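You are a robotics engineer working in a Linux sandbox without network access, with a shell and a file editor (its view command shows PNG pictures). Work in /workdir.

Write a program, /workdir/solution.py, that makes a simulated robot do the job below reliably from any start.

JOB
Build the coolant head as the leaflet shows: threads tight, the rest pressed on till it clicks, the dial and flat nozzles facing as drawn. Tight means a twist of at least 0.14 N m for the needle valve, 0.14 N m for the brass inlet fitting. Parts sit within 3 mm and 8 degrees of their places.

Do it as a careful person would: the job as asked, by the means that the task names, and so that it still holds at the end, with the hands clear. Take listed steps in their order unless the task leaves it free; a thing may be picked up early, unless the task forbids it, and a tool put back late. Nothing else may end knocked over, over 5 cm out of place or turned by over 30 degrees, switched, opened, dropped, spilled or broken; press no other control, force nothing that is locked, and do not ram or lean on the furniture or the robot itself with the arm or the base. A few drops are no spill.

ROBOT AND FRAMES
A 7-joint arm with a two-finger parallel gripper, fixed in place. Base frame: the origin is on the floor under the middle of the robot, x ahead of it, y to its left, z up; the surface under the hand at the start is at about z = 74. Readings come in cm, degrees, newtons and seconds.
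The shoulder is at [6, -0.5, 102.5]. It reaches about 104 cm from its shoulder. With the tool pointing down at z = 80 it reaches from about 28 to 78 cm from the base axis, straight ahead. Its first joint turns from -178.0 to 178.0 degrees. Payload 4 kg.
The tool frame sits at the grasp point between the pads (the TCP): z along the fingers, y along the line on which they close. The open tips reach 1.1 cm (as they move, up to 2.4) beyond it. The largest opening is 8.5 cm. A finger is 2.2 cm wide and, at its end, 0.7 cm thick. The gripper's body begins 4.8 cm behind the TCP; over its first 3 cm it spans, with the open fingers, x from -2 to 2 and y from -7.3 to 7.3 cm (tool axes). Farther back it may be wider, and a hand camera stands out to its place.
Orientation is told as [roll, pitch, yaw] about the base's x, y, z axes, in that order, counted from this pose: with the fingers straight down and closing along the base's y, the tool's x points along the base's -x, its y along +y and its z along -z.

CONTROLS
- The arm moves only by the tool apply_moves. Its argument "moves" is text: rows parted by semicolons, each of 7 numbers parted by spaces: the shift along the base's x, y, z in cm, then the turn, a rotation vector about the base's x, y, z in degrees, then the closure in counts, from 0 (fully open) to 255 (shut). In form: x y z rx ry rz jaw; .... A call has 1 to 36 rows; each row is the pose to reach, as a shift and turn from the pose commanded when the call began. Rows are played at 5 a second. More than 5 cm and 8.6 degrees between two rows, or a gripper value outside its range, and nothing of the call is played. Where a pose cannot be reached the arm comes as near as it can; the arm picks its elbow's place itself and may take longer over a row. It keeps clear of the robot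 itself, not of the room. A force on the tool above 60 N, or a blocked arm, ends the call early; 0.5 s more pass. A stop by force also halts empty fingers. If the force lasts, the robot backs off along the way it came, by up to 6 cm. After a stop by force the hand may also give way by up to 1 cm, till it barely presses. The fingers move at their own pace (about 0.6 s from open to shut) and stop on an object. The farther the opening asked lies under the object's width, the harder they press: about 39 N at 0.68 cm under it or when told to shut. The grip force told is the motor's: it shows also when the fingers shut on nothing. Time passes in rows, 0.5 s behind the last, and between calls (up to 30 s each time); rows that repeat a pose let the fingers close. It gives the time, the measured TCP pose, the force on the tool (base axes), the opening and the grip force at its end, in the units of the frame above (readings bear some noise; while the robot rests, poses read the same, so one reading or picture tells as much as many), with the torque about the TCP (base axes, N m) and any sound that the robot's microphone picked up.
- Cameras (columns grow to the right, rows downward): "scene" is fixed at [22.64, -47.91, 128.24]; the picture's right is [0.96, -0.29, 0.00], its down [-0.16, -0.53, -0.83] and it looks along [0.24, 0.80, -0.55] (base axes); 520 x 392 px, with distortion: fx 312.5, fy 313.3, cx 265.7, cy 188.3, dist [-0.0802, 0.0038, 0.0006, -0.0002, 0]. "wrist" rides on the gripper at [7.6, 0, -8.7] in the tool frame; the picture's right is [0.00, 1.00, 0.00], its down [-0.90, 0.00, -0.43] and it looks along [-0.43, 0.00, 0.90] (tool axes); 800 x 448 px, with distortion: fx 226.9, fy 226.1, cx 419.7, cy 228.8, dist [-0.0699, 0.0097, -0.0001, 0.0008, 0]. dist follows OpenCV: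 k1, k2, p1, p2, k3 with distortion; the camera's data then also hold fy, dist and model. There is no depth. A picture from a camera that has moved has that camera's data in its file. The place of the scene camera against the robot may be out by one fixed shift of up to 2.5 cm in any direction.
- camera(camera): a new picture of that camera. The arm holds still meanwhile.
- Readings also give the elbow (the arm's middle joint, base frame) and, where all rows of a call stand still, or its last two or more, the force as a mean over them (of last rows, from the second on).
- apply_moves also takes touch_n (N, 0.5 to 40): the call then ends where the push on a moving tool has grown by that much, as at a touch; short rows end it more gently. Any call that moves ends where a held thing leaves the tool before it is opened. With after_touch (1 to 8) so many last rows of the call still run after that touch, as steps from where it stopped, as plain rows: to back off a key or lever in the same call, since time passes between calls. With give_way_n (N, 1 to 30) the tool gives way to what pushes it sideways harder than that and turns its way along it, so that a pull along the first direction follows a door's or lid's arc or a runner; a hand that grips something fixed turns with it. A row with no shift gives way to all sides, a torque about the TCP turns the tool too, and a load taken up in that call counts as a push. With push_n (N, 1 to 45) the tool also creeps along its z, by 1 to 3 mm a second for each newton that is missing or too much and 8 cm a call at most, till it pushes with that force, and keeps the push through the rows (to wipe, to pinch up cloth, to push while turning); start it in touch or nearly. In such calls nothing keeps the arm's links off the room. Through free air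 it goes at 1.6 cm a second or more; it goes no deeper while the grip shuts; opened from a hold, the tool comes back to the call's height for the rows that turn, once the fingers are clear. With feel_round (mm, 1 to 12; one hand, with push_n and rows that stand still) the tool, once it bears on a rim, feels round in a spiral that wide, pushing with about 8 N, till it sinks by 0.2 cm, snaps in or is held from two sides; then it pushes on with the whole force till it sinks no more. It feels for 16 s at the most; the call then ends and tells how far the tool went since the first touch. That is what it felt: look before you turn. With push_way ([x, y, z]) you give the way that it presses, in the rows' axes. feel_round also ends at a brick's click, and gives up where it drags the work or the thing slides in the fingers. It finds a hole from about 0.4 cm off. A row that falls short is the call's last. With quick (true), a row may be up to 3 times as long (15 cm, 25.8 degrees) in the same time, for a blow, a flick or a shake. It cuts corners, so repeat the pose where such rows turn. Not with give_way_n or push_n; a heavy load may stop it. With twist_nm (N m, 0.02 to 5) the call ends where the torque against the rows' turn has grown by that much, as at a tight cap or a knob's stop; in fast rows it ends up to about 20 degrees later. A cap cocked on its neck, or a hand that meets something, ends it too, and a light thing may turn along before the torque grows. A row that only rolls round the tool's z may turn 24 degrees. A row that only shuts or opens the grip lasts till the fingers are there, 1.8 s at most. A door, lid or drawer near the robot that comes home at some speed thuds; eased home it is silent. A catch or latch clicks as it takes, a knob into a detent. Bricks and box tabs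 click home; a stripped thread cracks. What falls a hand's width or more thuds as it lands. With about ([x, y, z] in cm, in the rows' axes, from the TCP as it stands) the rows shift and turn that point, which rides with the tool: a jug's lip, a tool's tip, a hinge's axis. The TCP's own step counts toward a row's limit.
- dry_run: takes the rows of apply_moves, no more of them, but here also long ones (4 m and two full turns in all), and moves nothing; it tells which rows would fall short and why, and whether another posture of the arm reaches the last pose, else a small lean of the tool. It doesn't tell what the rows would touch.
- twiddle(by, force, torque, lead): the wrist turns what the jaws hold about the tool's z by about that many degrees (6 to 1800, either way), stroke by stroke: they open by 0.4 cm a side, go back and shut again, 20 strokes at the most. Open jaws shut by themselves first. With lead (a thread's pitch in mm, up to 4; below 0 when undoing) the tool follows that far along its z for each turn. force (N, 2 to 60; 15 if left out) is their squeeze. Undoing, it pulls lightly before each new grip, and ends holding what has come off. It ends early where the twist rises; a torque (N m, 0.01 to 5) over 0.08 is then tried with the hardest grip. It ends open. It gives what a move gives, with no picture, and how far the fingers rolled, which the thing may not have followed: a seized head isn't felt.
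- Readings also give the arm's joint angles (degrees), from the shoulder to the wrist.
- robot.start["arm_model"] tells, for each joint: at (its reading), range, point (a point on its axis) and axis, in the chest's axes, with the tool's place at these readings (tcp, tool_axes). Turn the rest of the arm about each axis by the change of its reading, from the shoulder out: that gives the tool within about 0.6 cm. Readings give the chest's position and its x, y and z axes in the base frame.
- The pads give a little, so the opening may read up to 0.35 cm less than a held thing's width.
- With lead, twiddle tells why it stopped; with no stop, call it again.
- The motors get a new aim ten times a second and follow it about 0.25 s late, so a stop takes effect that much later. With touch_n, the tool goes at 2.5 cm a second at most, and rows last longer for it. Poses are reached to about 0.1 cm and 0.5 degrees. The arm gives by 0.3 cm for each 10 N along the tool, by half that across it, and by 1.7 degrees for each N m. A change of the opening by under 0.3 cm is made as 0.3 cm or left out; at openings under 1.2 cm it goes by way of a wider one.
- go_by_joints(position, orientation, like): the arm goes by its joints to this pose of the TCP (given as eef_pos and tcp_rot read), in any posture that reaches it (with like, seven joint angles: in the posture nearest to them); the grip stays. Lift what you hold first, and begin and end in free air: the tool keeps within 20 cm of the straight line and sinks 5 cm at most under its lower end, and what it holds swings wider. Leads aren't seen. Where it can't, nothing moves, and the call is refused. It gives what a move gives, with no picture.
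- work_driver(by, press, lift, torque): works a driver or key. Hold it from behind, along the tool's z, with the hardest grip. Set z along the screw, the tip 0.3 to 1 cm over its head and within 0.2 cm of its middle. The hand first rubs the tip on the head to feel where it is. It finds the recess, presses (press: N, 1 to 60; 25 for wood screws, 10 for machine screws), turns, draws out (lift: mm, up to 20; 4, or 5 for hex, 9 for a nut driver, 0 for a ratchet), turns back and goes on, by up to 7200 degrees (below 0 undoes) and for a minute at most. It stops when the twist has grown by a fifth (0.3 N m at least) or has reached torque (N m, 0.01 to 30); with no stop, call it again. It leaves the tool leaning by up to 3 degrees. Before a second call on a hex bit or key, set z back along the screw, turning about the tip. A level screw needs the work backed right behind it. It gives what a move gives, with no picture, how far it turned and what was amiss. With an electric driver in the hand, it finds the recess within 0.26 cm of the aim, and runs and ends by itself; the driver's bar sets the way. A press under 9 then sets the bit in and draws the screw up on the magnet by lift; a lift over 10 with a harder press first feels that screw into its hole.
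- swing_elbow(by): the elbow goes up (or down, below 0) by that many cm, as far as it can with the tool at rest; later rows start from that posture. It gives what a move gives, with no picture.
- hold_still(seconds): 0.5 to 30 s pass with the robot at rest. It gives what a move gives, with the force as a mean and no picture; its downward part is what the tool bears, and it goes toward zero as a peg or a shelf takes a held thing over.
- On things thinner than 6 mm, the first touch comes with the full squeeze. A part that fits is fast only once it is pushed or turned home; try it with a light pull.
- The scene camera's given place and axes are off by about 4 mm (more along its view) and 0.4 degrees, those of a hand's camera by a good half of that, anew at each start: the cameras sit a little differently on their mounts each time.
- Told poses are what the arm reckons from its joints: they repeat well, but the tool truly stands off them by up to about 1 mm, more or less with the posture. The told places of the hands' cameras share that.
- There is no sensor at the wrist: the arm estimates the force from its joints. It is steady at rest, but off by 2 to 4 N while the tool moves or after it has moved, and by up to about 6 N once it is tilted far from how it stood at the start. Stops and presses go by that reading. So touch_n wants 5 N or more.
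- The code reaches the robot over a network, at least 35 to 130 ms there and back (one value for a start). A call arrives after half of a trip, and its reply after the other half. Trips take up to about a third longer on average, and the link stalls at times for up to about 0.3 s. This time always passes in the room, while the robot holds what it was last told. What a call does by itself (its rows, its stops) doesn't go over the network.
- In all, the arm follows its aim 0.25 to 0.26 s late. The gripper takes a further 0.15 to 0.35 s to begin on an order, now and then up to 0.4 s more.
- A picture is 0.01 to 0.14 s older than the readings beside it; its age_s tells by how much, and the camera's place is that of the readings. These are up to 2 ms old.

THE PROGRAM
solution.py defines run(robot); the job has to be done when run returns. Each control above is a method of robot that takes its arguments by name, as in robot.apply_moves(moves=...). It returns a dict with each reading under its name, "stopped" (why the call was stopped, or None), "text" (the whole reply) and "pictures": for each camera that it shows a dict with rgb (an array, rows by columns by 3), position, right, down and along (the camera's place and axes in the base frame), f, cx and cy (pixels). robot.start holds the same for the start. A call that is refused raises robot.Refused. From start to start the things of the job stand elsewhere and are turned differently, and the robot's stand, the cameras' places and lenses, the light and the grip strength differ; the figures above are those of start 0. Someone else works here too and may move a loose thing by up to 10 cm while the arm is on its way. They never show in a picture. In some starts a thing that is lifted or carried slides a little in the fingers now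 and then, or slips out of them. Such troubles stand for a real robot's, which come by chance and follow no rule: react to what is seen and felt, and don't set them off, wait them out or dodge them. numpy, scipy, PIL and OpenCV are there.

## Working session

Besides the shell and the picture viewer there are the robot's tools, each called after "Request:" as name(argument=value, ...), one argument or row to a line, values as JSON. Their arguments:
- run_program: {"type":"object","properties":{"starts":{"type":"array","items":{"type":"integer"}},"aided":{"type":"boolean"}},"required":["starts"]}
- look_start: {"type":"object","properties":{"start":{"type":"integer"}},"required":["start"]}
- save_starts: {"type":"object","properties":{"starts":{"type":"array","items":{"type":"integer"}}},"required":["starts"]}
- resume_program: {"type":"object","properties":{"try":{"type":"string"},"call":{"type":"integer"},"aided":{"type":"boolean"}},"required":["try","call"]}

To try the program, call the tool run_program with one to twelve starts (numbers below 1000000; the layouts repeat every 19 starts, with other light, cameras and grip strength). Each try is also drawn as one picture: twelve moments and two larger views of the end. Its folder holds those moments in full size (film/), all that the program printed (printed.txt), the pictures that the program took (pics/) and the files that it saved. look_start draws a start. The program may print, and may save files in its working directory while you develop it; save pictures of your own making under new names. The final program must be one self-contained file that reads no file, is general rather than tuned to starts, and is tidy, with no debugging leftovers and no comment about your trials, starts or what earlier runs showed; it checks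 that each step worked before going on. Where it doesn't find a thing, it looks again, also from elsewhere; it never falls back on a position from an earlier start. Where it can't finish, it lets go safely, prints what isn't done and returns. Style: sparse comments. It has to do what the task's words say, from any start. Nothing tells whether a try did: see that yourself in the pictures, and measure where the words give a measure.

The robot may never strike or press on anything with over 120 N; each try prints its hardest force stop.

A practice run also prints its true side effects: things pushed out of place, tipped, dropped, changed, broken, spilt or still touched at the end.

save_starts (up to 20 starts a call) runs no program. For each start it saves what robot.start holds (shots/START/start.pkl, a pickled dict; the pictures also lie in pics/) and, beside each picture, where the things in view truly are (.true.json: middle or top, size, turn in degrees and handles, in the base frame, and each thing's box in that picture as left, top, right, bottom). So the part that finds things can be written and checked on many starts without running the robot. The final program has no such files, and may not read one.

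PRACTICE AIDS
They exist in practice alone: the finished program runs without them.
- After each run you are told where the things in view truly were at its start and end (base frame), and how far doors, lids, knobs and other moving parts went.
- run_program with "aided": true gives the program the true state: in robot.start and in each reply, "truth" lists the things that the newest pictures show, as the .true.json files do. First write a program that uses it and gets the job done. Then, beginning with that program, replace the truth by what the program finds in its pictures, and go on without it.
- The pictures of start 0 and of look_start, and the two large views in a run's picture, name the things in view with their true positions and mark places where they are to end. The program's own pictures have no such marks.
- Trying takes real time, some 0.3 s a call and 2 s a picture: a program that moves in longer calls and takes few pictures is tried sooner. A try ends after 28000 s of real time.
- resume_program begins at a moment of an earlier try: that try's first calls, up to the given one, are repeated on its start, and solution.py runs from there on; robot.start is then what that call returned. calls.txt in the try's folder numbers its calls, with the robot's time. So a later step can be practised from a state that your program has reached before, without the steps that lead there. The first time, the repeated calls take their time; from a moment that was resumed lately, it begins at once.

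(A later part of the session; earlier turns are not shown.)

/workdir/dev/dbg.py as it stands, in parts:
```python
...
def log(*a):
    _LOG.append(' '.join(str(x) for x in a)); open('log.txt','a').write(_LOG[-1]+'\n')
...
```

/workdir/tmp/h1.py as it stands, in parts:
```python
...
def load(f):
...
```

```bash
cd /workdir; grep -n "inhand 46" -B6 -A12 runs/037_start65/log.txt | cut -c1-260; echo ......; grep -n "inhand 60" -B3 -A14 runs/037_start65/log.txt | cut -c1-260
```

```text
789-> insert  cpu 82
790-   #632 go_by dq 0 t 1636.9 p 42.62 20.64 80.62 q 63 44 25 103 11 48 -120 F 1.3 1.7 -0.3 gap 2.08
791-   #633 go_by dq 0 t 1639.4 p 45.65 15.49 89.7 q 26 25 15 106 -21 51 -105 F 2.3 2.7 -0.8 gap 2.08
792-   #634 go_by dq 0 t 1641.9 p 52.88 5.81 108.89 q -13 6 5 109 -52 54 -90 F 0.6 0.3 2.8 gap 2.08
793-   #635 apply 9r [0 0 -14 0 0 0 255]  t 1644.3 p 52.8 5.84 94.78 q -16 20 1 124 -76 40 -55 F 1.8 1.5 2.6 gap 2.08
794-   #636 camera
795:  = inhand 46 fan nozzle like 0.81 -> 0.83 (0.88) lat 0.24 ax 0.08 turn 0.6
796-   #637 apply 4r [0.16 -0.16 -1.9 -0.45 -0.45 -0.18 255] {'touch_n': 8} t 1645.9 p 52.98 5.68 92.89 q -17 22 0 125 -81 39 -48 F 2.6 2.4 2.1 gap 2.08
797-   #638 apply 1r [0.03 0.01 -0.17 0 0 0 255]  t 1646.7 p 53.05 5.7 92.86 q -17 22 0 125 -82 39 -48 F 2.6 2.3 3.8 gap 2.08
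798-   #639 apply 7r [0 0 -1.3 0 0 0 255] {'touch_n': 6} t 1648.0 p 53.03 5.69 92.84 q -17 23 0 125 -82 39 -47 F 2.6 2.2 3.5 gap 2.08 stopped in row 4: the force on the tool changed by as much as was asked; the commanded pose now lies on the ro
799-   #640 apply 3r [0 0 2.5 0 0 0 255]  t 1649.2 p 53.02 5.7 95.26 q -16 19 1 124 -75 40 -56 F 1.8 2.9 2.4 gap 2.08
800-!! insert the fan nozzle did not go into its seat
801-> back_off cpu 82
802-   #641 apply 4r [0 0 4.5 0 0 0 255]  t 1650.5 p 53.03 5.67 99.8 q -14 14 3 120 -66 44 -68 F 2.3 2.9 1.0 gap 2.08
803-> lay_down cpu 82
804-   #642 go_by dq 0 t 1653.2 p 42.0 17.02 86.16 q 23 27 13 113 -29 46 -90 F 0.6 2.5 0.7 gap 2.08
805-   #643 go_by dq 0 t 1655.9 p 39.44 19.82 81.29 q 62 41 24 106 7 50 -110 F 2.6 1.4 -0.3 gap 2.08
806-   #644 go_by dq 0 t 1658.4 p 40.31 37.87 88.0 q 101 55 36 99 42 52 -130 F 3.9 0.4 2.8 gap 2.08
807-   #645 apply 4r [0 0 -7 -0 -0 -0 255]  t 1659.8 p 40.35 37.84 80.99 q 100 64 35 98 41 48 -136 F 1.2 5.5 2.7 gap 2.08
......
1023-   #816 go_by dq 4 t 1944.9 p 52.85 5.77 108.82 q -10 6 8 110 -53 54 -88 F 0.3 3.3 1.0 gap 2.08
1024-   #817 apply 9r [0 0 -14 0 0 0 255]  t 1947.3 p 52.74 5.76 94.77 q -16 20 2 124 -77 41 -54 F 0.1 0.8 2.2 gap 2.08
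1025-   #818 camera
1026:  = inhand 60 fan nozzle like 0.81 -> 0.83 (0.88) lat 0.19 ax 0.08 turn 0.0
1027-   #819 apply 4r [0.13 -0.13 -1.9 -0.03 -0.03 -0.15 255] {'touch_n': 8} t 1948.9 p 52.89 5.67 92.9 q -17 23 1 125 -81 40 -48 F 0.6 1.5 2.1 gap 2.08
1028-   #820 apply 1r [0.06 0.01 -0.2 0 0 0 255]  t 1949.7 p 52.95 5.7 92.76 q -17 23 1 125 -81 40 -48 F -0.5 2.1 3.6 gap 2.08
1029-   #821 apply 7r [0 0 -1.3 0 0 0 255] {'touch_n': 6} t 1951.4 p 52.85 5.79 92.12 q -17 24 1 126 -82 40 -46 F -1.7 2.1 4.4 gap 2.08 stopped in row 6: the force on the tool changed by as much as was asked; the commanded pose now lies on the ro
1030-   #822 apply 12r [0 0 0 0 0 0 255] {'push_n': 20, 'push_way': [0, 0, -1]} t 1954.4 p 52.82 5.79 91.62 q -18 25 0 126 -85 40 -42 F -6.6 2.1 17.4 gap 2.08
1031-  = push 20  lat 0.02 rad -0.02 dz -0.50   Fz 20.1 sunk 0.67
1032-   #823 apply 12r [0 0 0 0 0 0 255] {'push_n': 20, 'push_way': [0, 0, -1], 'feel_round': 5} t 1956.7 p 52.77 5.82 91.26 q -17 25 0 128 -89 39 -39 F -0.5 3.2 12.8 gap 2.08 the tool went since the first touch: [-0.07, 0.03, -0.35] heard: snap stopped in row
1033-  = push 20 feel lat 0.06 rad -0.02 dz -0.36 CLICK held Fz 2.6 sunk 1.02
1034-  = letgo end [-0.14  0.13 -1.02]
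1035-   #824 apply 3r [0 0 0 0 0 0 76]  t 1958.4 p 52.77 5.82 91.26 q -17 25 0 128 -89 39 -39 F 0.9 2.7 2.2 gap 5.95
1036-   #825 apply 4r [0 0 4.5 0 0 0 76]  t 1959.8 p 52.72 5.81 95.76 q -16 18 1 125 -78 40 -54 F 1.3 1.3 0.2 gap 5.95
1037-> square_up fan nozzle cpu 90
1038-   #826 apply 2r [-0.05 -0.01 2 0 0 0 76]  t 1961.0 p 52.69 5.8 97.78 q -16 16 2 123 -73 42 -60 F 0.2 0.7 0.8 gap 5.95
1039-   #827 apply 3r [0 0 0 0 0 0 30]  t 1962.6 p 52.7 5.8 97.79 q -16 16 2 123 -73 42 -60 F 0.2 0.6 0.8 gap 7.55
1040-   #828 go_by dq 0 t 1965.2 p 50.75 11.85 97.64 q -4 21 0 103 -36 57 -58 F -0.7 0.9 1.6 gap 7.55
```

```bash
cd /workdir; cat src/a_geom.py; cat dev/dbg.py
```

```text
"""Builds the coolant head: valves, inlet, stopper and gauge, hoses, nozzles."""
import contextlib
import functools
import itertools
import re

import cv2
import numpy as np
from scipy import ndimage
from scipy.optimize import least_squares, linear_sum_assignment
from scipy.spatial import ConvexHull
from scipy.spatial.transform import Rotation

# ---------------------------------------------------------------- geometry (cm, degrees)

X, Y, Z = np.eye(3)
FINGERS_DOWN = np.diag([-1.0, 1.0, -1.0])
FULL_GAP = 8.5
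LENS = np.array([7.6, 0.0, -8.7])
BENCH_TOP = 74.0


def unit(v):
    return np.asarray(v, float) / np.linalg.norm(v)


def spin(rotvec):
    return Rotation.from_rotvec(rotvec, degrees=True).as_matrix()


def rotvec(R):
    return Rotation.from_matrix(R).as_rotvec(degrees=True)


def heading(az):
    return np.array([np.cos(np.radians(az)), np.sin(np.radians(az)), 0.0])


def azimuth(v):
    return float(np.degrees(np.arctan2(v[1], v[0])))


def wrap(a):
    return (a + 180.0) % 360.0 - 180.0


def angle(a, b):
    return float(np.degrees(np.arccos(np.clip(unit(a) @ unit(b), -1, 1))))


def turn_between(a, b):
    return float(np.degrees(np.arccos(np.clip((np.sum(a * b) - 1) / 2, -1, 1))))


def apart(a, b):
    return float(np.hypot(a[0] - b[0], a[1] - b[1]))


def aim(az, tilt=0.0, bank=0.0):
    """Tool axes with the camera on the side az; tilt swings the fingers towards az."""
    return spin(Z * az) @ spin(X * bank) @ spin(-Y * tilt) @ np.diag([1.0, -1.0, -1.0])


class Pose:
    def __init__(self, R, p):
        self.R, self.p = np.asarray(R, float), np.asarray(p, float)

    def __call__(self, points):
        return np.asarray(points, float) @ self.R.T + self.p

    def __mul__(self, other):
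        return Pose(self.R @ other.R, self(other.p))

    def __add__(self, shift):
        return Pose(self.R, self.p + shift)

    def __sub__(self, shift):
        return Pose(self.R, self.p - shift)

    def inv(self):
        return Pose(self.R.T, -self.R.T @ self.p)

    def turned(self, vec, about):
        R = spin(vec)
        return Pose(R @ self.R, R @ (self.p - about) + about)


def ring(r, z, n=20):
    a = np.arange(n) * 2 * np.pi / n
    return np.c_[r * np.cos(a), r * np.sin(a), np.full(n, z)]


def lathe(*profile):
    return np.vstack([ring(r, z) for z, r in profile])


def box(xs, ys, zs):
    return np.array(list(itertools.product(xs, ys, zs)), float)


def slab(*levels):
    """A box that may taper, from two levels of x0, x1, y0, y1, z."""
    return np.vstack([box(level[:2], level[2:4], level[4:]) for level in levels])


def skin(solid, step):
    """Points over the surface of a slab."""
    corners = solid.reshape(2, 2, 2, 3)
    shares = [np.linspace(0, 1, int(np.linalg.norm(np.diff(corners, axis=k), axis=-1).max() / step) + 2) for k in range(3)]
    points = np.einsum("ai,bj,ck,ijkx->abcx", *[np.c_[1 - s, s] for s in shares], corners)
    outer = np.ones(points.shape[:3], bool)
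    outer[1:-1, 1:-1, 1:-1] = False
    return points[outer]


# ---------------------------------------------------------------- the kit and the gripper

RED, BRASS, ORANGE, BLUE, DARK, PALE, BENCH = range(7)


class Kind:
    """A part as convex pieces; z runs up its axis from the end that goes in, x is its wide way.

    Lying on the bench its axis dips by lean, and it is gripped over the stretch zone, where it is width wide.
    Standing, it is gripped from crown upwards. It is home when depth deep in its seat.
    """

    def __init__(self, name, pieces, colour, zone, width, crown, depth, lean=0.0, flat=False):
        self.name, self.pieces, self.colour, self.crown = name, pieces, colour, crown
        self.zone, self.width, self.depth, self.lean, self.flat = zone, width, depth, lean, flat
        self.points = np.vstack([v for _, v in pieces])
        self.length = self.points[:, 2].max()
        self.middle = Z * self.length / 2
        self.colours = sorted({c for c, _ in pieces})
        self.mark = Z * np.mean([v[:, 2].mean() for c, v in pieces if c == colour])

    def turn_needed(self, yaw):
        """The turn that makes it face as drawn when it stands at this yaw in its seat."""
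        return self.flat * (wrap(-2 * yaw) / 2 if self in NOZZLES else wrap(-yaw))

    def surface(self):
        edges = np.vstack([v[ConvexHull(v).simplices[:, pair]] for _, v in self.pieces for pair in ([0, 1], [1, 2], [0, 2])])
        points = np.linspace(edges[:, 0], edges[:, 1], 20).reshape(-1, 3)
        return points[np.unique(np.round(points / 0.2), axis=0, return_index=True)[1]]


def hose(size, balls):
    pieces = [(ORANGE, PEG), (ORANGE, lathe((1.6, 1.0), (3.0, 1.0)))]
    for z in 3.0 + 1.45 * np.arange(balls):
        pieces.append((BLUE, lathe((z, .75), (z + .3, 1.03), (z + .6, 1.03), (z + 1.0, .85), (z + 1.4, .55))))
    top = 3.0 + 1.45 * balls
    pieces.append((BLUE, lathe((top - .1, .75), (top + .05, .75))))
    pieces.append((BLUE, lathe((top, .55), (top + .8, .55), (top + .9, .47))))
    return Kind(f"{size} hose", pieces, BLUE, (top - 2.55, top - 0.9), 2.0, top - 2.8, 1.6)


def nozzle(style, pieces, lean, flat=False):
    socket = (ORANGE, lathe((0, 1.03), (1.3, 1.03)))
    return Kind(f"{style} nozzle", [socket] + pieces, ORANGE, (-1.0, 1.3), 2.06, 0.0, 0.9, lean, flat)


def flare(half):
    return [(ORANGE, np.vstack([ring(1.0, 1.3), box((-half, half), (-.22, .22), (3.8,))]))]


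PEG = lathe((0, .45), (.12, .55), (1.6, .55))
THREAD = (BRASS, lathe((0, .42), (.12, .53), (1.2, .53)))
DIAL = lathe((-1.1, 2.1), (1.1, 2.1))[:, [0, 2, 1]] + 5.0 * Z
VALVE = Kind("needle valve", [THREAD, (BRASS, lathe((1.2, .85), (1.95, .85))), (BRASS, lathe((1.95, .35), (2.6, .35))),
                              (RED, lathe((2.55, 1.3), (4.2, 1.3)))], RED, (2.55, 4.2), 2.6, 2.6, 1.2, -14.0)
INLET = Kind("inlet fitting", [THREAD, (BRASS, lathe((1.2, 1.3), (2.4, 1.3))),
                               (BRASS, lathe((2.4, .68), (5.05, .68), (5.2, .6)))], BRASS, (3.4, 5.1), 1.45, 1.65, 1.2)
STOPPER = Kind("stopper", [(DARK, PEG), (DARK, lathe((1.6, 1.0), (3.1, 1.0)))], DARK, (2.0, 3.3), 2.0, 2.0, 1.6)
GAUGE = Kind("pressure gauge", [(BRASS, PEG), (BRASS, lathe((1.6, .76), (3.0, .76))), (DARK, DIAL)],
             BRASS, (4.1, 5.9), 4.2, 4.2, 1.6, flat=True)
HOSES = [hose("stub", 2), hose("short", 4), hose("medium", 6), hose("long", 8)]
NOZZLES = [nozzle("needle", [(ORANGE, lathe((1.3, 1.03), (2.2, .3))), (PALE, lathe((2.2, .14), (5.2, .14)))], 12.0),
           nozzle("round", [(ORANGE, lathe((1.3, 1.03), (3.3, .38)))], 16.0),
           nozzle("flat", flare(1.25), 16.0, True),
           nozzle("fan", flare(2.4), 16.0, True)]
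KIT = [VALVE] * 4 + [INLET, STOPPER, GAUGE] + HOSES + NOZZLES


def resting(kind, x, y, az, lean, ground, roll=0.0):
    """Pose of a part on the ground, its mark at x, y and its axis towards az, dipping by lean."""
    R = spin(Z * az) @ spin(Y * lean) @ np.array([[0.0, 0, 1], [1, 0, 0], [0, 1, 0]]) @ spin(Z * roll)
    return dropped(kind, Pose(R, np.array([x, y, 0.0]) - R @ kind.mark), ground)


def lies(pose):
    return abs(pose.R[2, 2]) < 0.75


def dropped(kind, pose, ground):
    return pose + Z * (ground - pose(kind.points)[:, 2].min())


def ways_to_lie(kind):
    """The lean and roll with which a part can lie: a valve also level on its knob, the gauge also on its rim."""
    return [(kind.lean, 0)] + {VALVE: [(0.0, 0)], GAUGE: [(-18.0, 90)]}.get(kind, [])


class Fixture:
    """A drilled block; the origin is the middle of its top and y runs along it."""

    def __init__(self, size, holes, extras=()):
        width, length, self.height = size
        self.holes = np.array([(x, y, 0.0) for x, y, _ in holes])
        self.radii = [r for _, _, r in holes]
        self.solids = [box((-width / 2, width / 2), (-length / 2, length / 2), (-self.height, 0)), *extras]


ROW = 8.1 - 5.4 * np.arange(5)
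MANIFOLD = Fixture((8.2, 31.6, 3.42), [(0, 13.5, .58)] + [(-2.3, y, .58) for y in ROW[:4]] + [(-2.3, ROW[4], .96)]
                   + [(2.3, y, .96) for y in ROW],
                   [box((-3, 3), (15.8 * end, 18 * end), (-3.42, -3.05)) for end in (1, -1)]
                   + [lathe((-3.1, .5), (-2.65, .5)) + [x, y, 0] for x in (-1.8, 1.8) for y in (-16.9, 16.9)])
VALVE_BLOCK = Fixture((11, 16, 2.4), [(x, y, .62) for x in (-3, 3) for y in (-5.5, 0, 5.5)])
HOSE_BLOCK = Fixture((6, 25, 2.4), [(0, y, .62) for y in 4.8 * np.arange(-2, 3)])


def tip_reach(gap):
    return float(np.sqrt(5.75 ** 2 - (gap / 2 - 0.55) ** 2) - 3.3)


def hand_pieces(gap):
    """The gripper as slabs in the tool frame: the fingers' ends, then their links and the palm, then the rest."""
    h, t = gap / 2, tip_reach(gap)
    knuckle = 6.25 + 0.12 * gap
    finger = [slab((-1.1, 1.1, h, h + .72, t), (-1.1, 1.1, h, h + .72, t - 3.75)),
              slab((-.8, .8, h + .5, h + 1.15, t - 1.0), (-1.0, 1.0, h + .3, h + 1.3, t - 3.9)),
              slab((-1.2, 1.2, h + .3, h + 1.3, t - 3.6), (-1.4, 1.4, h + .2, h + 3.1, t - 4.6)),
              slab((-1.4, 1.4, h + .2, h + 3.1, t - 4.6), (-1.5, 1.5, h + .2, h + 3.3, t - 5.6)),
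              slab((-1.4, 1.4, h + 2.0, h + 3.1, t - 5.0), (-1.5, 1.5, knuckle - 2, knuckle, -6.5)),
              slab((-1.5, 1.5, knuckle - 3, knuckle, -6.5), (-1.5, 1.5, 2.0, knuckle, -8.6)),
              slab((-2.0, 2.0, h + .2, h + 1.3, t - 4.0), (-2.0, 2.0, .7, 2.0, -7.7))]
    return [v * [1, side, 1] for v in finger for side in (1, -1)] + [
        slab((-2.0, 2.0, -2.2, 2.2, -5.35), (-3.7, 3.7, -4.0, 4.0, -9.0)),
        slab((-3.8, 3.8, -3.8, 3.8, -9.0), (-3.8, 3.8, -3.8, 3.8, -21.0)),
        slab((-5.4, -3.0, -1.6, 1.6, -7.7), (-5.4, -3.0, -1.6, 1.6, -11.5)),
        slab((6.2, 9.0, -1.4, 1.4, -8.1), (3.5, 10.2, -1.4, 1.4, -12.5)),
        slab((3.0, 8.3, -4.6, 4.6, -13.6), (3.0, 8.3, -4.6, 4.6, -16.8)),
        slab((-4.0, 4.0, -4.0, 4.0, -21.0), (-4.8, 4.8, -4.8, 4.8, -35.0))]


@functools.lru_cache(maxsize=None)
def hand_skin(gap):
    """Surface points of the fingers' ends, and of the rest of the gripper."""
    pieces = hand_pieces(gap)
    return (np.vstack([skin(v, 0.3) for v in pieces[:4]]),
            np.vstack([skin(v, 0.7) for v in pieces[4:14]] + [skin(v, 1.2) for v in pieces[14:]]))


np.set_printoptions(precision=2,suppress=True,linewidth=170)
import time as _time
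_KNOWN=('t:','eef_pos','tcp_rot','contact_force','wrist_torque','finger_gap','grasp_force','joint','elbow','chest','mean force')
_LOG=[]
def log(*a):
    _LOG.append(' '.join(str(x) for x in a)); open('log.txt','a').write(_LOG[-1]+'\n')
class Spy:
    def __init__(s,robot): s.r=robot; s.start=robot.start; s.Refused=robot.Refused; s.n=0
    def __getattr__(s,name):
        f=getattr(s.r,name)
        def call(**kw):
            try: o=f(**kw)
            except s.Refused as e:
                s.n+=1; log('   #%d'%s.n,name,'REFUSED',str(e)[:200],np.array(kw.get('position',0)),np.round(kw.get('like',0))); raise
            s.n+=1
            if 'eef_pos' not in o: log('   #%d'%s.n,name); return o
            ex=[l[:110] for l in o['text'].split('\n') if not l.startswith(_KNOWN)]
            arg={k:v for k,v in kw.items() if k not in('moves','position','orientation','like')}
            if 'moves' in kw: r=kw['moves'].split(';'); arg='%dr [%s] %s'%(len(r),' '.join('%g'%round(float(v),2) for v in r[-1].split()),arg or '')
            if 'like' in kw: arg='dq %d'%np.abs(np.array(kw['like'])-o['joint angles']).max()
            log('   #%d'%s.n,name[:5],arg,'t',o['t'],'p',*o['eef_pos'],'q',*[round(v) for v in o['joint angles']],'F',*[round(v,1) for v in o.get('mean force',o['contact_force'])],'gap',o['finger_gap'],*ex)
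            return o
        return call
_ci=Chain.__init__
def _c(self,start,tool):
    _ci(self,start,tool); self.tool=Pose(np.eye(3),np.zeros(3))
    p,R=self.forward(np.radians(start['joint angles'])[None])[:2]
    _ci(self,start,Pose(R[0],p[0]).inv()*tool)
Chain.__init__=_c
```

```bash
cd /workdir; for r in 037_start65 037_start64 037_start66; do echo == $r; grep -E "^  = (inhand|letgo)" runs/$r/log.txt | sed -E 's/like [0-9.]+ -> //; s/  = //' | awk '{printf "%s%s", $0, (/^letgo/?"\n":" | ")}' | cut -c1-170 | head -18; done
```

```text
== 037_start65
inhand 1 needle valve 0.94 (0.95) lat 0.15 ax -0.05 turn 0.4 | letgo end [-0.02  0.15 -0.72]
inhand 4 needle valve 0.93 (0.93) lat -0.07 ax -0.18 turn 0.3 | letgo end [-0.13 -0.06 -0.79]
inhand 7 needle valve 0.91 (0.91) lat 0.04 ax 0.10 turn 1.2 | letgo end [-0.28 -0.13 -0.86]
inhand 11 needle valve 0.94 (0.94) lat 0.13 ax 0.17 turn 0.3 | letgo end [-0.24 -0.09 -0.81]
inhand 14 inlet fitting 0.97 (0.97) lat 0.09 ax 0.08 turn 0.9 | letgo end [-0.02  0.18 -0.77]
inhand 19 stopper 0.94 (0.95) lat 0.07 ax 0.01 turn 2.0 | letgo end [-0.14  0.06 -0.98]
inhand 23 pressure gauge 0.98 (0.98) lat -0.04 ax 0.18 turn 0.6 | letgo end [-0.09 -0.04 -1.52]
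inhand 26 stub hose 0.96 (0.96) lat -0.04 ax 0.04 turn 0.1 | letgo end [-0.11  0.12 -1.74]
inhand 28 short hose 0.94 (0.94) lat -0.06 ax -0.04 turn 0.4 | letgo end [ 0.15  0.06 -1.65]
inhand 30 medium hose 0.98 (0.98) lat 0.22 ax -0.23 turn 0.1 | letgo end [ 0.22  0.19 -1.68]
inhand 32 long hose 0.98 (0.97) lat 0.20 ax -0.17 turn 0.1 | letgo end [ 0.27  0.05 -1.66]
inhand 34 needle nozzle 0.87 (0.84) lat 0.46 ax 0.12 turn 0.4 | letgo end [ 0.03  0.26 -1.02]
inhand 36 round nozzle 0.88 (0.89) lat 0.34 ax 0.11 turn 3.4 | letgo end [ 0.02  0.35 -0.9 ]
inhand 38 flat nozzle 0.94 (0.95) lat 0.24 ax -0.09 turn 0.0 | letgo end [ 0.19  0.11 -0.71]
inhand 42 fan nozzle 0.83 (0.88) lat 0.28 ax 0.15 turn 2.1 | inhand 44 fan nozzle 0.81 (0.87) lat 0.29 ax 0.10 turn 1.6 | inhand 46 fan nozzle 0.83 (0.88) lat 0.24 ax 0.0
== 037_start64
inhand 1 needle valve 0.89 (0.90) lat 0.06 ax 0.04 turn 0.1 | letgo end [-0.04 -0.02 -0.84]
inhand 5 needle valve 0.91 (0.91) lat 0.12 ax 0.14 turn 1.3 | letgo end [ 0.   -0.04 -0.85]
inhand 9 needle valve 0.95 (0.95) lat 0.06 ax 0.14 turn 1.1 | letgo end [-0.11 -0.02 -0.81]
inhand 13 needle valve 0.94 (0.94) lat 0.08 ax 0.06 turn 0.1 | letgo end [-0.05 -0.09 -0.81]
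inhand 17 inlet fitting 0.92 (0.94) lat 0.07 ax 0.00 turn 0.3 | letgo end [-0.09 -0.02 -0.76]
inhand 20 stopper 0.98 (0.98) lat 0.18 ax -0.13 turn 0.0 | letgo end [-0.13  0.03 -0.91]
inhand 24 pressure gauge 0.89 (0.91) lat 0.01 ax 0.82 turn 0.2 | inhand 25 pressure gauge 0.91 (0.91) lat 0.02 ax -0.46 turn 0.4 | inhand 26 pressure gauge 0.88 (0.90) la
inhand 35 stub hose 0.95 (0.96) lat 0.14 ax 0.04 turn 0.1 | letgo end [-0.04  0.03 -1.75]
inhand 37 short hose 0.95 (0.95) lat -0.11 ax -0.20 turn 0.2 | letgo end [ 0.2   0.06 -1.65]
inhand 39 medium hose 0.97 (0.97) lat -0.10 ax -0.26 turn 0.4 | letgo end [ 0.87  0.16 -5.07]
inhand 41 long hose 0.98 (0.98) lat -0.02 ax -0.16 turn 0.1 | letgo end [ 0.29 -0.05 -1.66]
inhand 44 needle nozzle 0.85 (0.86) lat 0.16 ax -0.01 turn 0.8 | letgo end [ 0.13  0.03 -1.02]
inhand 47 round nozzle 0.92 (0.95) lat 0.18 ax 0.03 turn 1.2 | letgo end [ 0.06  0.1  -0.95]
inhand 50 flat nozzle 0.96 (0.98) lat 0.07 ax 0.00 turn 0.5 | letgo end [ 0.17  0.01 -0.84]
inhand 53 fan nozzle 0.78 (0.85) lat 0.15 ax 0.12 turn 0.1 | letgo end [-0.03  0.07 -1.03]
== 037_start66
inhand 1 needle valve 0.92 (0.94) lat 0.15 ax 0.03 turn 0.4 | letgo end [ 0.02  0.03 -0.75]
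inhand 4 needle valve 0.92 (0.93) lat -0.05 ax -0.15 turn 0.1 | letgo end [-0.08  0.   -0.58]
inhand 7 needle valve 0.91 (0.92) lat 0.16 ax -0.22 turn 1.2 | inhand 9 needle valve 0.90 (0.93) lat 0.09 ax 0.09 turn 0.4 | letgo end [-0.07 -0.04 -0.81]
inhand 13 needle valve 0.96 (0.96) lat 0.10 ax 0.05 turn 0.0 | letgo end [ 0.01 -0.01 -0.79]
inhand 17 inlet fitting 0.93 (0.93) lat 0.11 ax 0.01 turn 0.4 | letgo end [-0.26  0.27 -0.9 ]
inhand 20 stopper 0.96 (0.98) lat -0.04 ax -0.09 turn 0.8 | letgo end [-0.15  0.01 -0.79]
inhand 23 pressure gauge 0.99 (0.99) lat 0.10 ax 0.12 turn 0.9 | letgo end [-0.11 -0.17 -1.49]
inhand 26 stub hose 0.97 (0.97) lat 0.16 ax 0.02 turn 0.4 | letgo end [ 0.06  0.07 -1.72]
inhand 28 short hose 0.95 (0.95) lat -0.06 ax -0.17 turn 0.0 | letgo end [ 0.13 -0.06 -1.6 ]
inhand 30 medium hose 0.97 (0.97) lat -0.06 ax -0.15 turn 0.2 | letgo end [ 0.36 -0.12 -1.64]
inhand 32 long hose 0.98 (0.98) lat -0.01 ax -0.18 turn 0.2 | letgo end [ 0.53 -0.21 -1.67]
inhand 35 needle nozzle 0.83 (0.85) lat 0.13 ax 0.02 turn 1.7 | letgo end [ 0.03  0.02 -1.03]
inhand 38 round nozzle 0.94 (0.96) lat 0.09 ax 0.22 turn 1.0 | letgo end [ 0.07 -0.2  -1.03]
inhand 41 flat nozzle 0.97 (0.98) lat 0.08 ax 0.04 turn 1.7 | letgo end [ 0.06 -0.03 -0.91]
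inhand 44 fan nozzle 0.78 (0.83) lat 0.11 ax 0.12 turn 0.9 | letgo end [-0.07 -0.03 -0.94]
```

```bash
cd /workdir; cat src/b_view.py
```

```text
# ---------------------------------------------------------------- pictures

def ramp(v, low, high):
    return np.clip((v - low) / (high - low), 0, 1)


def chroma(rgb):
    im = cv2.GaussianBlur(rgb.astype(np.float32), (0, 0), 0.6) + 6
    return np.log(im[..., 0] / im[..., 1]), np.log(im[..., 1] / im[..., 2]), im.mean(-1)


def disc(radius):
    return cv2.getStructuringElement(cv2.MORPH_ELLIPSE, (2 * radius + 1,) * 2)


def peaks(image, least, radius):
    """Indices of the local maxima above a level, highest first."""
    i, j = np.nonzero((image > least) & (image == cv2.dilate(image, disc(radius))))
    order = np.argsort(-image[i, j])
    return i[order], j[order]


class Eye:
    """What has been learnt about a camera: its seat on the mount and the bench's colour in it."""

    def __init__(self):
        self.shift, self.turn, self.bench = np.zeros(3), np.zeros(3), None

    def learn_bench(self, views):
        found = []
        for view in views:
            u, v, grey = chroma(view.rgb)
            wood = (u > .09) & (u < .36) & (v > .1) & (v < .4) & (grey > 50)
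            found.append(np.c_[u[wood], v[wood], grey[wood]])
        self.bench = np.median(np.vstack(found), 0)


class View:
    def __init__(self, picture, eye, tool=None, gap=FULL_GAP):
        self.rgb, self.eye, self.tool, self.gap = np.asarray(picture["rgb"]), eye, tool, gap
        axes = np.array([picture[k] for k in ("right", "down", "along")]).T
        self.told = Pose(Rotation.from_matrix(axes).as_matrix(), picture["position"])
        self.focal = np.array([picture["f"], picture.get("fy", picture["f"])])
        self.centre = np.array([picture["cx"], picture["cy"]])
        self.dist = np.array(picture.get("dist", np.zeros(5)), float)
        self.size = np.array(self.rgb.shape[1::-1])
        self.reseat()

    def reseat(self):
        self.cam = self.told * Pose(spin(self.eye.turn), self.eye.shift)

    def project(self, points, cam=None):
        cam = cam or self.cam
        q = (np.asarray(points, float) - cam.p) @ cam.R
        xy = q[..., :2] / np.maximum(q[..., 2:], 1e-3)
        xy *= np.minimum(1, 4 / np.maximum(np.linalg.norm(xy, axis=-1, keepdims=True), 1e-9))
        x, y = xy[..., 0], xy[..., 1]
        k1, k2, p1, p2, k3 = self.dist
        r = x * x + y * y
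        g = 1 + r * (k1 + r * (k2 + r * k3))
        bent = np.stack([x * g + 2 * p1 * x * y + p2 * (r + 2 * x * x), y * g + p1 * (r + 2 * y * y) + 2 * p2 * x * y], -1)
        return bent * self.focal + self.centre

    def on_plane(self, uv, z):
        K = np.array([[self.focal[0], 0, self.centre[0]], [0, self.focal[1], self.centre[1]], [0, 0, 1]])
        xy = cv2.undistortPoints(np.asarray(uv, float).reshape(-1, 1, 2), K, self.dist)[:, 0]
        rays = np.c_[xy, np.ones(len(xy))] @ self.cam.R.T
        return self.cam.p + rays * (z - self.cam.p[2]) / np.minimum(rays[:, 2:], -1e-3)

    def sample(self, image, points):
        uv = self.project(points)
        return ndimage.map_coordinates(image, [uv[..., 1], uv[..., 0]], order=1, mode="nearest")

    def scale(self, point):
        """Pixels per cm at a point."""
        return self.focal[0] / np.linalg.norm(point - self.cam.p, axis=-1)

    def cover(self, solids, grow=0):
        """Mask of the pixels that convex solids cover."""
        mask = np.zeros(self.rgb.shape[:2], np.uint8)
        for solid in solids:
            mesh = skin(solid, 1.5) if len(solid) == 8 else solid
            mesh = mesh[(mesh - self.cam.p) @ self.cam.R[:, 2] > 0.5]
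            if len(mesh) > 2:
                cv2.fillConvexPoly(mask, cv2.convexHull(np.round(self.project(mesh) * 8).astype(np.int32)), 1, 8, 3)
        return (cv2.dilate(mask, disc(grow)) if grow else mask) > 0

    def hand(self):
        return self.cover([self.tool(v) for v in hand_pieces(self.gap)[:15]], 4)

    def shows(self, points, rim=6):
        uv = np.round(self.project(points)).astype(int)
        inside = ((uv >= rim) & (uv < self.size - rim)).all(-1)
        uv = np.clip(uv, 0, self.size - 1)
        return inside & ~self.hand[uv[..., 1], uv[..., 0]]

    def light(self):
        return self.rgb[..., 1].astype(np.float32) + self.rgb[..., 2] + 20

    def maps(self):
        """How much each pixel looks like each of the kit's colours, and like the bench."""
        u, v, grey = chroma(self.rgb)
        u, v, grey = u - self.eye.bench[0], v - self.eye.bench[1], grey / self.eye.bench[2]
        reddish = ramp(.27 * u - v, -.06, .06)
        yellowish = ramp(.32 * v + .12 - u, -.06, .06)
        unblue = ramp(v, -.5, -.36)
        warmth = (u + v + self.eye.bench[:2].sum()) * grey
        black = ramp(-grey, -.8, -.55) * ramp(-warmth, -.17, -.06) * unblue * ramp(-u, -.2, -.1)
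        return np.stack([
            ramp(u, .15, .65) * reddish,
            ramp(v, .08, .36) * yellowish,
            ramp(u, .1, .42) * (1 - reddish) * (1 - yellowish),
            ramp(-v, .28, .6),
            np.maximum(black, cv2.dilate(black, disc(1)) * ramp(-grey, -.75, -.5)),
            ramp(-(u + v), .1, .26) * unblue * ramp(-u, 0, .06) * ramp(grey, .55, .8),
            ramp(-np.hypot(u, v), -.15, -.08) * ramp(grey, .25, .38)], -1).astype(np.float32)

    def spots(self, z, step=0.2):
        """Dark round spots on a bright ground, as points in the plane z."""
        span = np.arange(-42, 42, step)
        grid = [self.cam.p[0], self.cam.p[1], z] + np.stack(np.meshgrid(span, span, [0.0]), -1)[:, :, 0]
        light = np.log(np.maximum(self.sample(self.light, grid), 20))
        hoop = disc(7) - np.pad(disc(6), 1)
        depth = cv2.erode(cv2.GaussianBlur(light, (0, 0), 0.8), hoop) - cv2.GaussianBlur(light, (0, 0), 2.2)
        found = grid[peaks(depth, 0.12, 8)]
        return found[self.shows(found)][:60]

    def hole(self, point, radius):
        """The pixel at the middle of a dark circle near a point, if its edge is seen all round."""
        spokes = ring(1.0, 0.0, 32)
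        if not self.shows(point + 1.4 * radius * spokes).all() or unit(self.cam.p - point)[2] < 0.55:
            return None
        span = np.arange(-.6, .61, .06)
        tries = point + np.stack(np.meshgrid(span, span, [0.0]), -1).reshape(-1, 1, 3)
        edge = np.log(self.sample(self.light, tries + spokes * (radius + .13)) / self.sample(self.light, tries + spokes * (radius - .13)))
        score = np.minimum(edge, 0.4).mean(1)
        if not score.max() > 0.15:
            return None
        point, radii = tries[score.argmax(), 0], radius + np.arange(-.25, .251, .01)
        basis = np.c_[spokes[:, :2], np.ones(32)]
        for _ in range(2):
            rise = np.maximum(np.gradient(self.sample(self.light, point + spokes[:, None] * radii[:, None]), axis=1), 0) ** 3
            found = rise @ radii / (rise.sum(1) + 1e-9)
            circle = np.linalg.lstsq(basis, found, rcond=None)[0]
            point = point + [circle[0], circle[1], 0]
        return self.project(point) if np.std(basis @ circle - found) < 0.04 else None


class Patch:
    """A window of a view, round some points, in which a drawn part is compared with the picture.

    Pale pixels within the solids dial count as the gauge's; what is below ground is not drawn.
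    Between the fingers a part is in deep shade, where orange passes for red and steel is not pale.
    """

    def __init__(self, view, kind, points, hidden, dial, held=False, ground=0.0):
        self.view, self.kind, self.ground = view, kind, ground
        uv, self.scale = view.project(points), view.scale(points.mean(0))
        self.low = np.clip(np.floor(uv.min(0) - 0.9 * self.scale - 2), 0, view.size - 2).astype(int)
        high = np.clip(np.ceil(uv.max(0) + 0.9 * self.scale + 2), self.low + 2, view.size).astype(int)
        self.step = 2 if self.scale > 14 else 3
        self.shape = tuple(high - self.low)
        window = np.s_[self.low[1]:high[1], self.low[0]:high[0]]
        self.seen = view.maps[window][..., kind.colours]
        self.weight = np.full(self.seen.shape, self.scale ** -0.5, np.float32)
        self.weight[view.hand[window]] *= [float(held and c not in (DARK, PALE)) for c in kind.colours]
        self.weight[hidden[window]] = 0
        if PALE in kind.colours:
            self.weight[..., kind.colours.index(PALE)] *= 0.0 if held else 0.5
        if held and ORANGE in kind.colours:
            self.seen[..., 0] += view.maps[window][..., RED]
        if kind is GAUGE:
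            face = view.maps[window][..., PALE] * view.cover(dial, 2)[window]
            self.seen[..., 1] = np.minimum(self.seen[..., 1] + face, 1)

    def draw(self, pose):
        kind, k = self.kind, self.step
        world = np.maximum(pose(kind.points), [-np.inf, -np.inf, self.ground])
        uv = np.round(((self.view.project(world) - self.low + .5) * k - .5) * 16).astype(np.int32)
        far = np.linalg.norm(world - self.view.cam.p, axis=1)
        ends = np.cumsum([0] + [len(v) for _, v in kind.pieces])
        canvas = np.zeros((self.shape[1] * k, self.shape[0] * k, 3), np.uint8)
        for i in np.argsort([-far[a:b].mean() for a, b in zip(ends, ends[1:])]):
            paint = [255 * (c == kind.colours.index(kind.pieces[i][0])) for c in range(3)]
            cv2.fillConvexPoly(canvas, cv2.convexHull(uv[ends[i]:ends[i + 1]]), paint, cv2.LINE_AA, 4)
        small = cv2.resize(canvas.astype(np.float32), self.shape, interpolation=cv2.INTER_AREA)
        return cv2.GaussianBlur(small, (0, 0), 0.7)[..., :len(kind.colours)] / 255

    def misfit(self, pose, blur=0.0):
        error = (self.draw(pose) - self.seen) * self.weight
        return (cv2.GaussianBlur(error, (0, 0), blur) if blur else error).ravel()

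    def centred(self, pose):
        """The pose moved level to where its drawing lies best on the picture."""
        reach, mark = int(1.3 * self.scale), pose(self.kind.mark)
        worth = np.pad((2 * self.seen - 0.8) * self.weight ** 2, ((reach, reach), (reach, reach), (0, 0)))
        shift = np.array(cv2.minMaxLoc(cv2.matchTemplate(worth, self.draw(pose), cv2.TM_CCORR))[3]) - reach
        return pose + (self.view.on_plane(self.view.project(mark) + shift, mark[2])[0] - mark)

    def sums(self, pose):
        """Overlap of drawing and picture, the drawing, the picture near it, and the drawing were all in sight."""
        drawn = self.draw(pose)
        near = cv2.dilate(drawn.max(-1), disc(int((1.2 if self.kind is STOPPER else 0.5) * self.scale) + 1))[..., None] > 0.3
        d, s = drawn * self.weight, self.seen * self.weight
        return np.array([(d * s).sum(), (d * d).sum(), (s * s * near).sum(), (drawn * drawn).sum() / self.scale])


class Match:
    """How well pictures bear out a pose: likeness from 0 to 1, the share in sight, and how much it explains."""

    def __init__(self, patches, pose):
        both, drawn, seen, whole = sum((patch.sums(pose) for patch in patches), np.full(4, 1e-6))
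        self.pose, self.likeness, self.sight = pose, 2 * both / (drawn + seen + 0.5), drawn / (whole + 0.5)
        self.gain, self.trust = 2 * both - drawn, self.likeness * (1.0 if len(patches) > 1 else 0.85)


def fit(patches, make, start, steps, slack, blurs=(2.0, 0.0)):
    """Gauss-Newton on the parameters of the pose make(); slack is the spread allowed about the start."""
    x, steps, stiff = np.array(start, float), np.array(steps, float), 0.06 / np.array(slack, float)

    def residual(x, blur):
        pose = make(x)
        return np.concatenate([patch.misfit(pose, blur) for patch in patches] + [(x - start) * stiff])

    for blur in blurs:
        r = residual(x, blur)
        for _ in range(8):
            J = np.array([residual(x + d, blur) - residual(x - d, blur) for d in np.diag(steps)], float).T / 2
            move = np.clip(-np.linalg.solve(J.T @ J + 1e-6 * np.eye(len(x)), J.T @ r), -15, 15)
            tries = [(x + move * steps * f, residual(x + move * steps * f, blur)) for f in (1.6, 1.0, 0.4)]
            new, r_new = min(tries, key=lambda t: t[1] @ t[1])
            if r_new @ r_new >= r @ r:
                break
            x, r = new, r_new
            if np.abs(move).max() < 0.1:
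                break
    return Match(patches, make(x))
```

```bash
cd /workdir; cat > tmp/q1.py <<'E'
import glob,re,pickle,numpy as np,os,collections
rows=[]
for d in sorted(glob.glob('runs/0[23]*_start*')):
    f=d+'/log.txt'
    if not os.path.exists(f): continue
    last=None
    for l in open(f):
        m=re.match(r'  = inhand (\d+) (.*) like .* lat (\S+) ax (\S+) turn',l)
        if m: last=(int(m[1]),m[2],float(m[3]))
        m=re.match(r'  = letgo end \[(.*)\]',l)
        if m and last:
            p=d+'/hand%03d.pkl'%last[0]
            if os.path.exists(p):
                h=pickle.load(open(p,'rb')); R=h['tool'][0]; e=np.array(m[1].split(),float)
                y=R[:,1]; rad=np.cross(y,[0,0,1])
                if -2<e[2]<-0.5 and abs(y[2])<0.3: rows.append((d,last[1],last[2],e@y,e@rad))
            last=None
by=collections.defaultdict(list)
for r in rows: by[r[1]].append(r[2:])
for k,v in by.items():
    v=np.array(v); s=np.polyfit(v[:,0],v[:,1],1)
    print('%-16s n %3d lat %.2f±%.2f err %.2f±%.2f  err w/o %.2f±%.2f slope %.2f  rad %.2f±%.2f'%(k,len(v),v[:,0].mean(),v[:,0].std(),v[:,1].mean(),v[:,1].std(),(v[:,1]-v[:,0]).mean(),(v[:,1]-v[:,0]).std(),s[0],v[:,2].mean(),v[:,2].std()))
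pickle.dump(rows,open('tmp/q1.pkl','wb'))
E
python3 tmp/q1.py
```

```text
needle valve     n 110 lat 0.06±0.10 err 0.06±0.08  err w/o 0.00±0.12 slope 0.15  rad -0.02±0.10
inlet fitting    n  26 lat 0.03±0.11 err 0.03±0.06  err w/o 0.01±0.10 slope 0.22  rad -0.03±0.09
stopper          n  27 lat 0.03±0.10 err 0.05±0.04  err w/o 0.03±0.10 slope 0.16  rad -0.01±0.09
pressure gauge   n  27 lat 0.13±0.14 err 0.05±0.04  err w/o -0.08±0.14 slope 0.04  rad 0.02±0.11
stub hose        n  26 lat 0.03±0.07 err 0.03±0.04  err w/o -0.00±0.07 slope 0.21  rad 0.15±0.12
short hose       n  22 lat 0.04±0.08 err 0.03±0.05  err w/o -0.01±0.09 slope 0.09  rad -0.15±0.21
long hose        n  24 lat 0.03±0.10 err -0.00±0.06  err w/o -0.03±0.12 slope 0.05  rad -0.04±0.38
needle nozzle    n  24 lat 0.10±0.12 err 0.07±0.08  err w/o -0.03±0.14 slope 0.12  rad 0.05±0.08
round nozzle     n  24 lat 0.10±0.09 err 0.10±0.08  err w/o -0.00±0.09 slope 0.41  rad 0.05±0.09
flat nozzle      n  23 lat 0.08±0.11 err 0.08±0.07  err w/o 0.00±0.09 slope 0.34  rad 0.04±0.07
fan nozzle       n  22 lat 0.08±0.09 err 0.08±0.06  err w/o 0.00±0.08 slope 0.27  rad 0.05±0.08
medium hose      n  20 lat 0.03±0.08 err 0.01±0.04  err w/o -0.02±0.09 slope 0.06  rad -0.08±0.30
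```

```bash
cd /workdir; for f in runs/0[23]*_start*/log.txt; do grep -E "^  = (inhand|push|letgo)|^!!" $f | awk -v f=$(echo $f | cut -d/ -f2) '/inhand/{if(s&&n)print s; n=($0~/nozzle/); s=f" "$4" lat "$(NF-4)" ax "$(NF-2); next} /push/{s=s" | "$3($4=="feel"?"f":"")" "($0~/CLICK/?"C":"")" "$NF; next} /^!!/{s=s" !!"; next} /letgo/{if(n)print s; s=""; n=0}'; done | grep -E "\|.*\||!!" | tail -40
```

```text
020_start41 needle lat -0.14 ax -0.19 !!
020_start41 needle lat -0.11 ax -0.10 !!
020_start41 needle lat -0.08 ax -0.05 !!
020_start41 needle lat -0.08 ax -0.06 !!
020_start41 needle lat -0.10 ax -0.11 !!
020_start41 needle lat -0.11 ax 0.06 !!
020_start41 needle lat -0.09 ax -0.13 !!
020_start42 needle lat 0.23 ax -0.10 !!
020_start42 needle lat 0.20 ax -0.03 !!
020_start42 needle lat 0.18 ax -0.07 !!
020_start42 needle lat 0.22 ax 0.01 !!
020_start42 needle lat 0.18 ax 0.09 !!
020_start42 needle lat 0.12 ax -0.10 !!
020_start42 needle lat 0.15 ax -0.05 !!
020_start42 needle lat 0.17 ax 0.04 !!
026_start47 round lat 0.16 ax 0.07 | 20  0.42 | 20f  0.61 | 32 C 1.01
026_start47 fan lat -0.04 ax 0.07 !!
026_start48 needle lat 0.06 ax -0.06 | 20  -0.11 | 20f  0.83 | 32 C 1.03
026_start51 needle lat 0.17 ax 0.00 | 20  0.94 | 20f C 1.07
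029_start53 round lat 0.17 ax 0.08 | 20  0.61 | 20f C 0.93
029_start53 flat lat 0.05 ax -0.13 | 20  -0.10 | 20f C 0.70
029_start55 round lat 0.10 ax 0.17 | 20  0.49 | 20f  0.62 | 32 C 1.05
030_start53 flat lat 0.16 ax -0.08 | 20  0.41 | 20f C 0.75
030_start57 round lat 0.16 ax 0.03 | 20  -0.13 | 20f C 0.85
031_start59 fan lat 0.06 ax 0.05 | 20  0.59 | 20f  0.60 | 32 C 1.00
031_start60 needle lat -0.01 ax 0.16 | 20  0.94 | 20f C 1.20
031_start61 fan lat -0.01 ax 0.20 | 20  0.14 | 20f  0.65 | 32  1.18 !!
031_start62 round lat 0.07 ax -0.03 | 20  -0.14 | 20f C 0.82
031_start63 needle lat 0.11 ax 0.11 | 20  0.66 | 20f  0.77 | 32 C 1.03
037_start65 round lat 0.34 ax 0.11 | 20  -0.17 | 20f  0.43 | 32 C 0.90
037_start65 fan lat 0.28 ax 0.15 !!
037_start65 fan lat 0.29 ax 0.10 !!
037_start65 fan lat 0.24 ax 0.08 !!
037_start65 fan lat 0.28 ax 0.08 !!
037_start65 fan lat 0.25 ax 0.04 !!
037_start65 fan lat 0.37 ax 0.02 !!
037_start65 fan lat 0.28 ax -0.02 !!
037_start65 fan lat 0.22 ax 0.16 !!
037_start65 fan lat 0.28 ax 0.12 !!
037_start65 fan lat 0.19 ax 0.08 | 20  0.67 | 20f C 1.02
```

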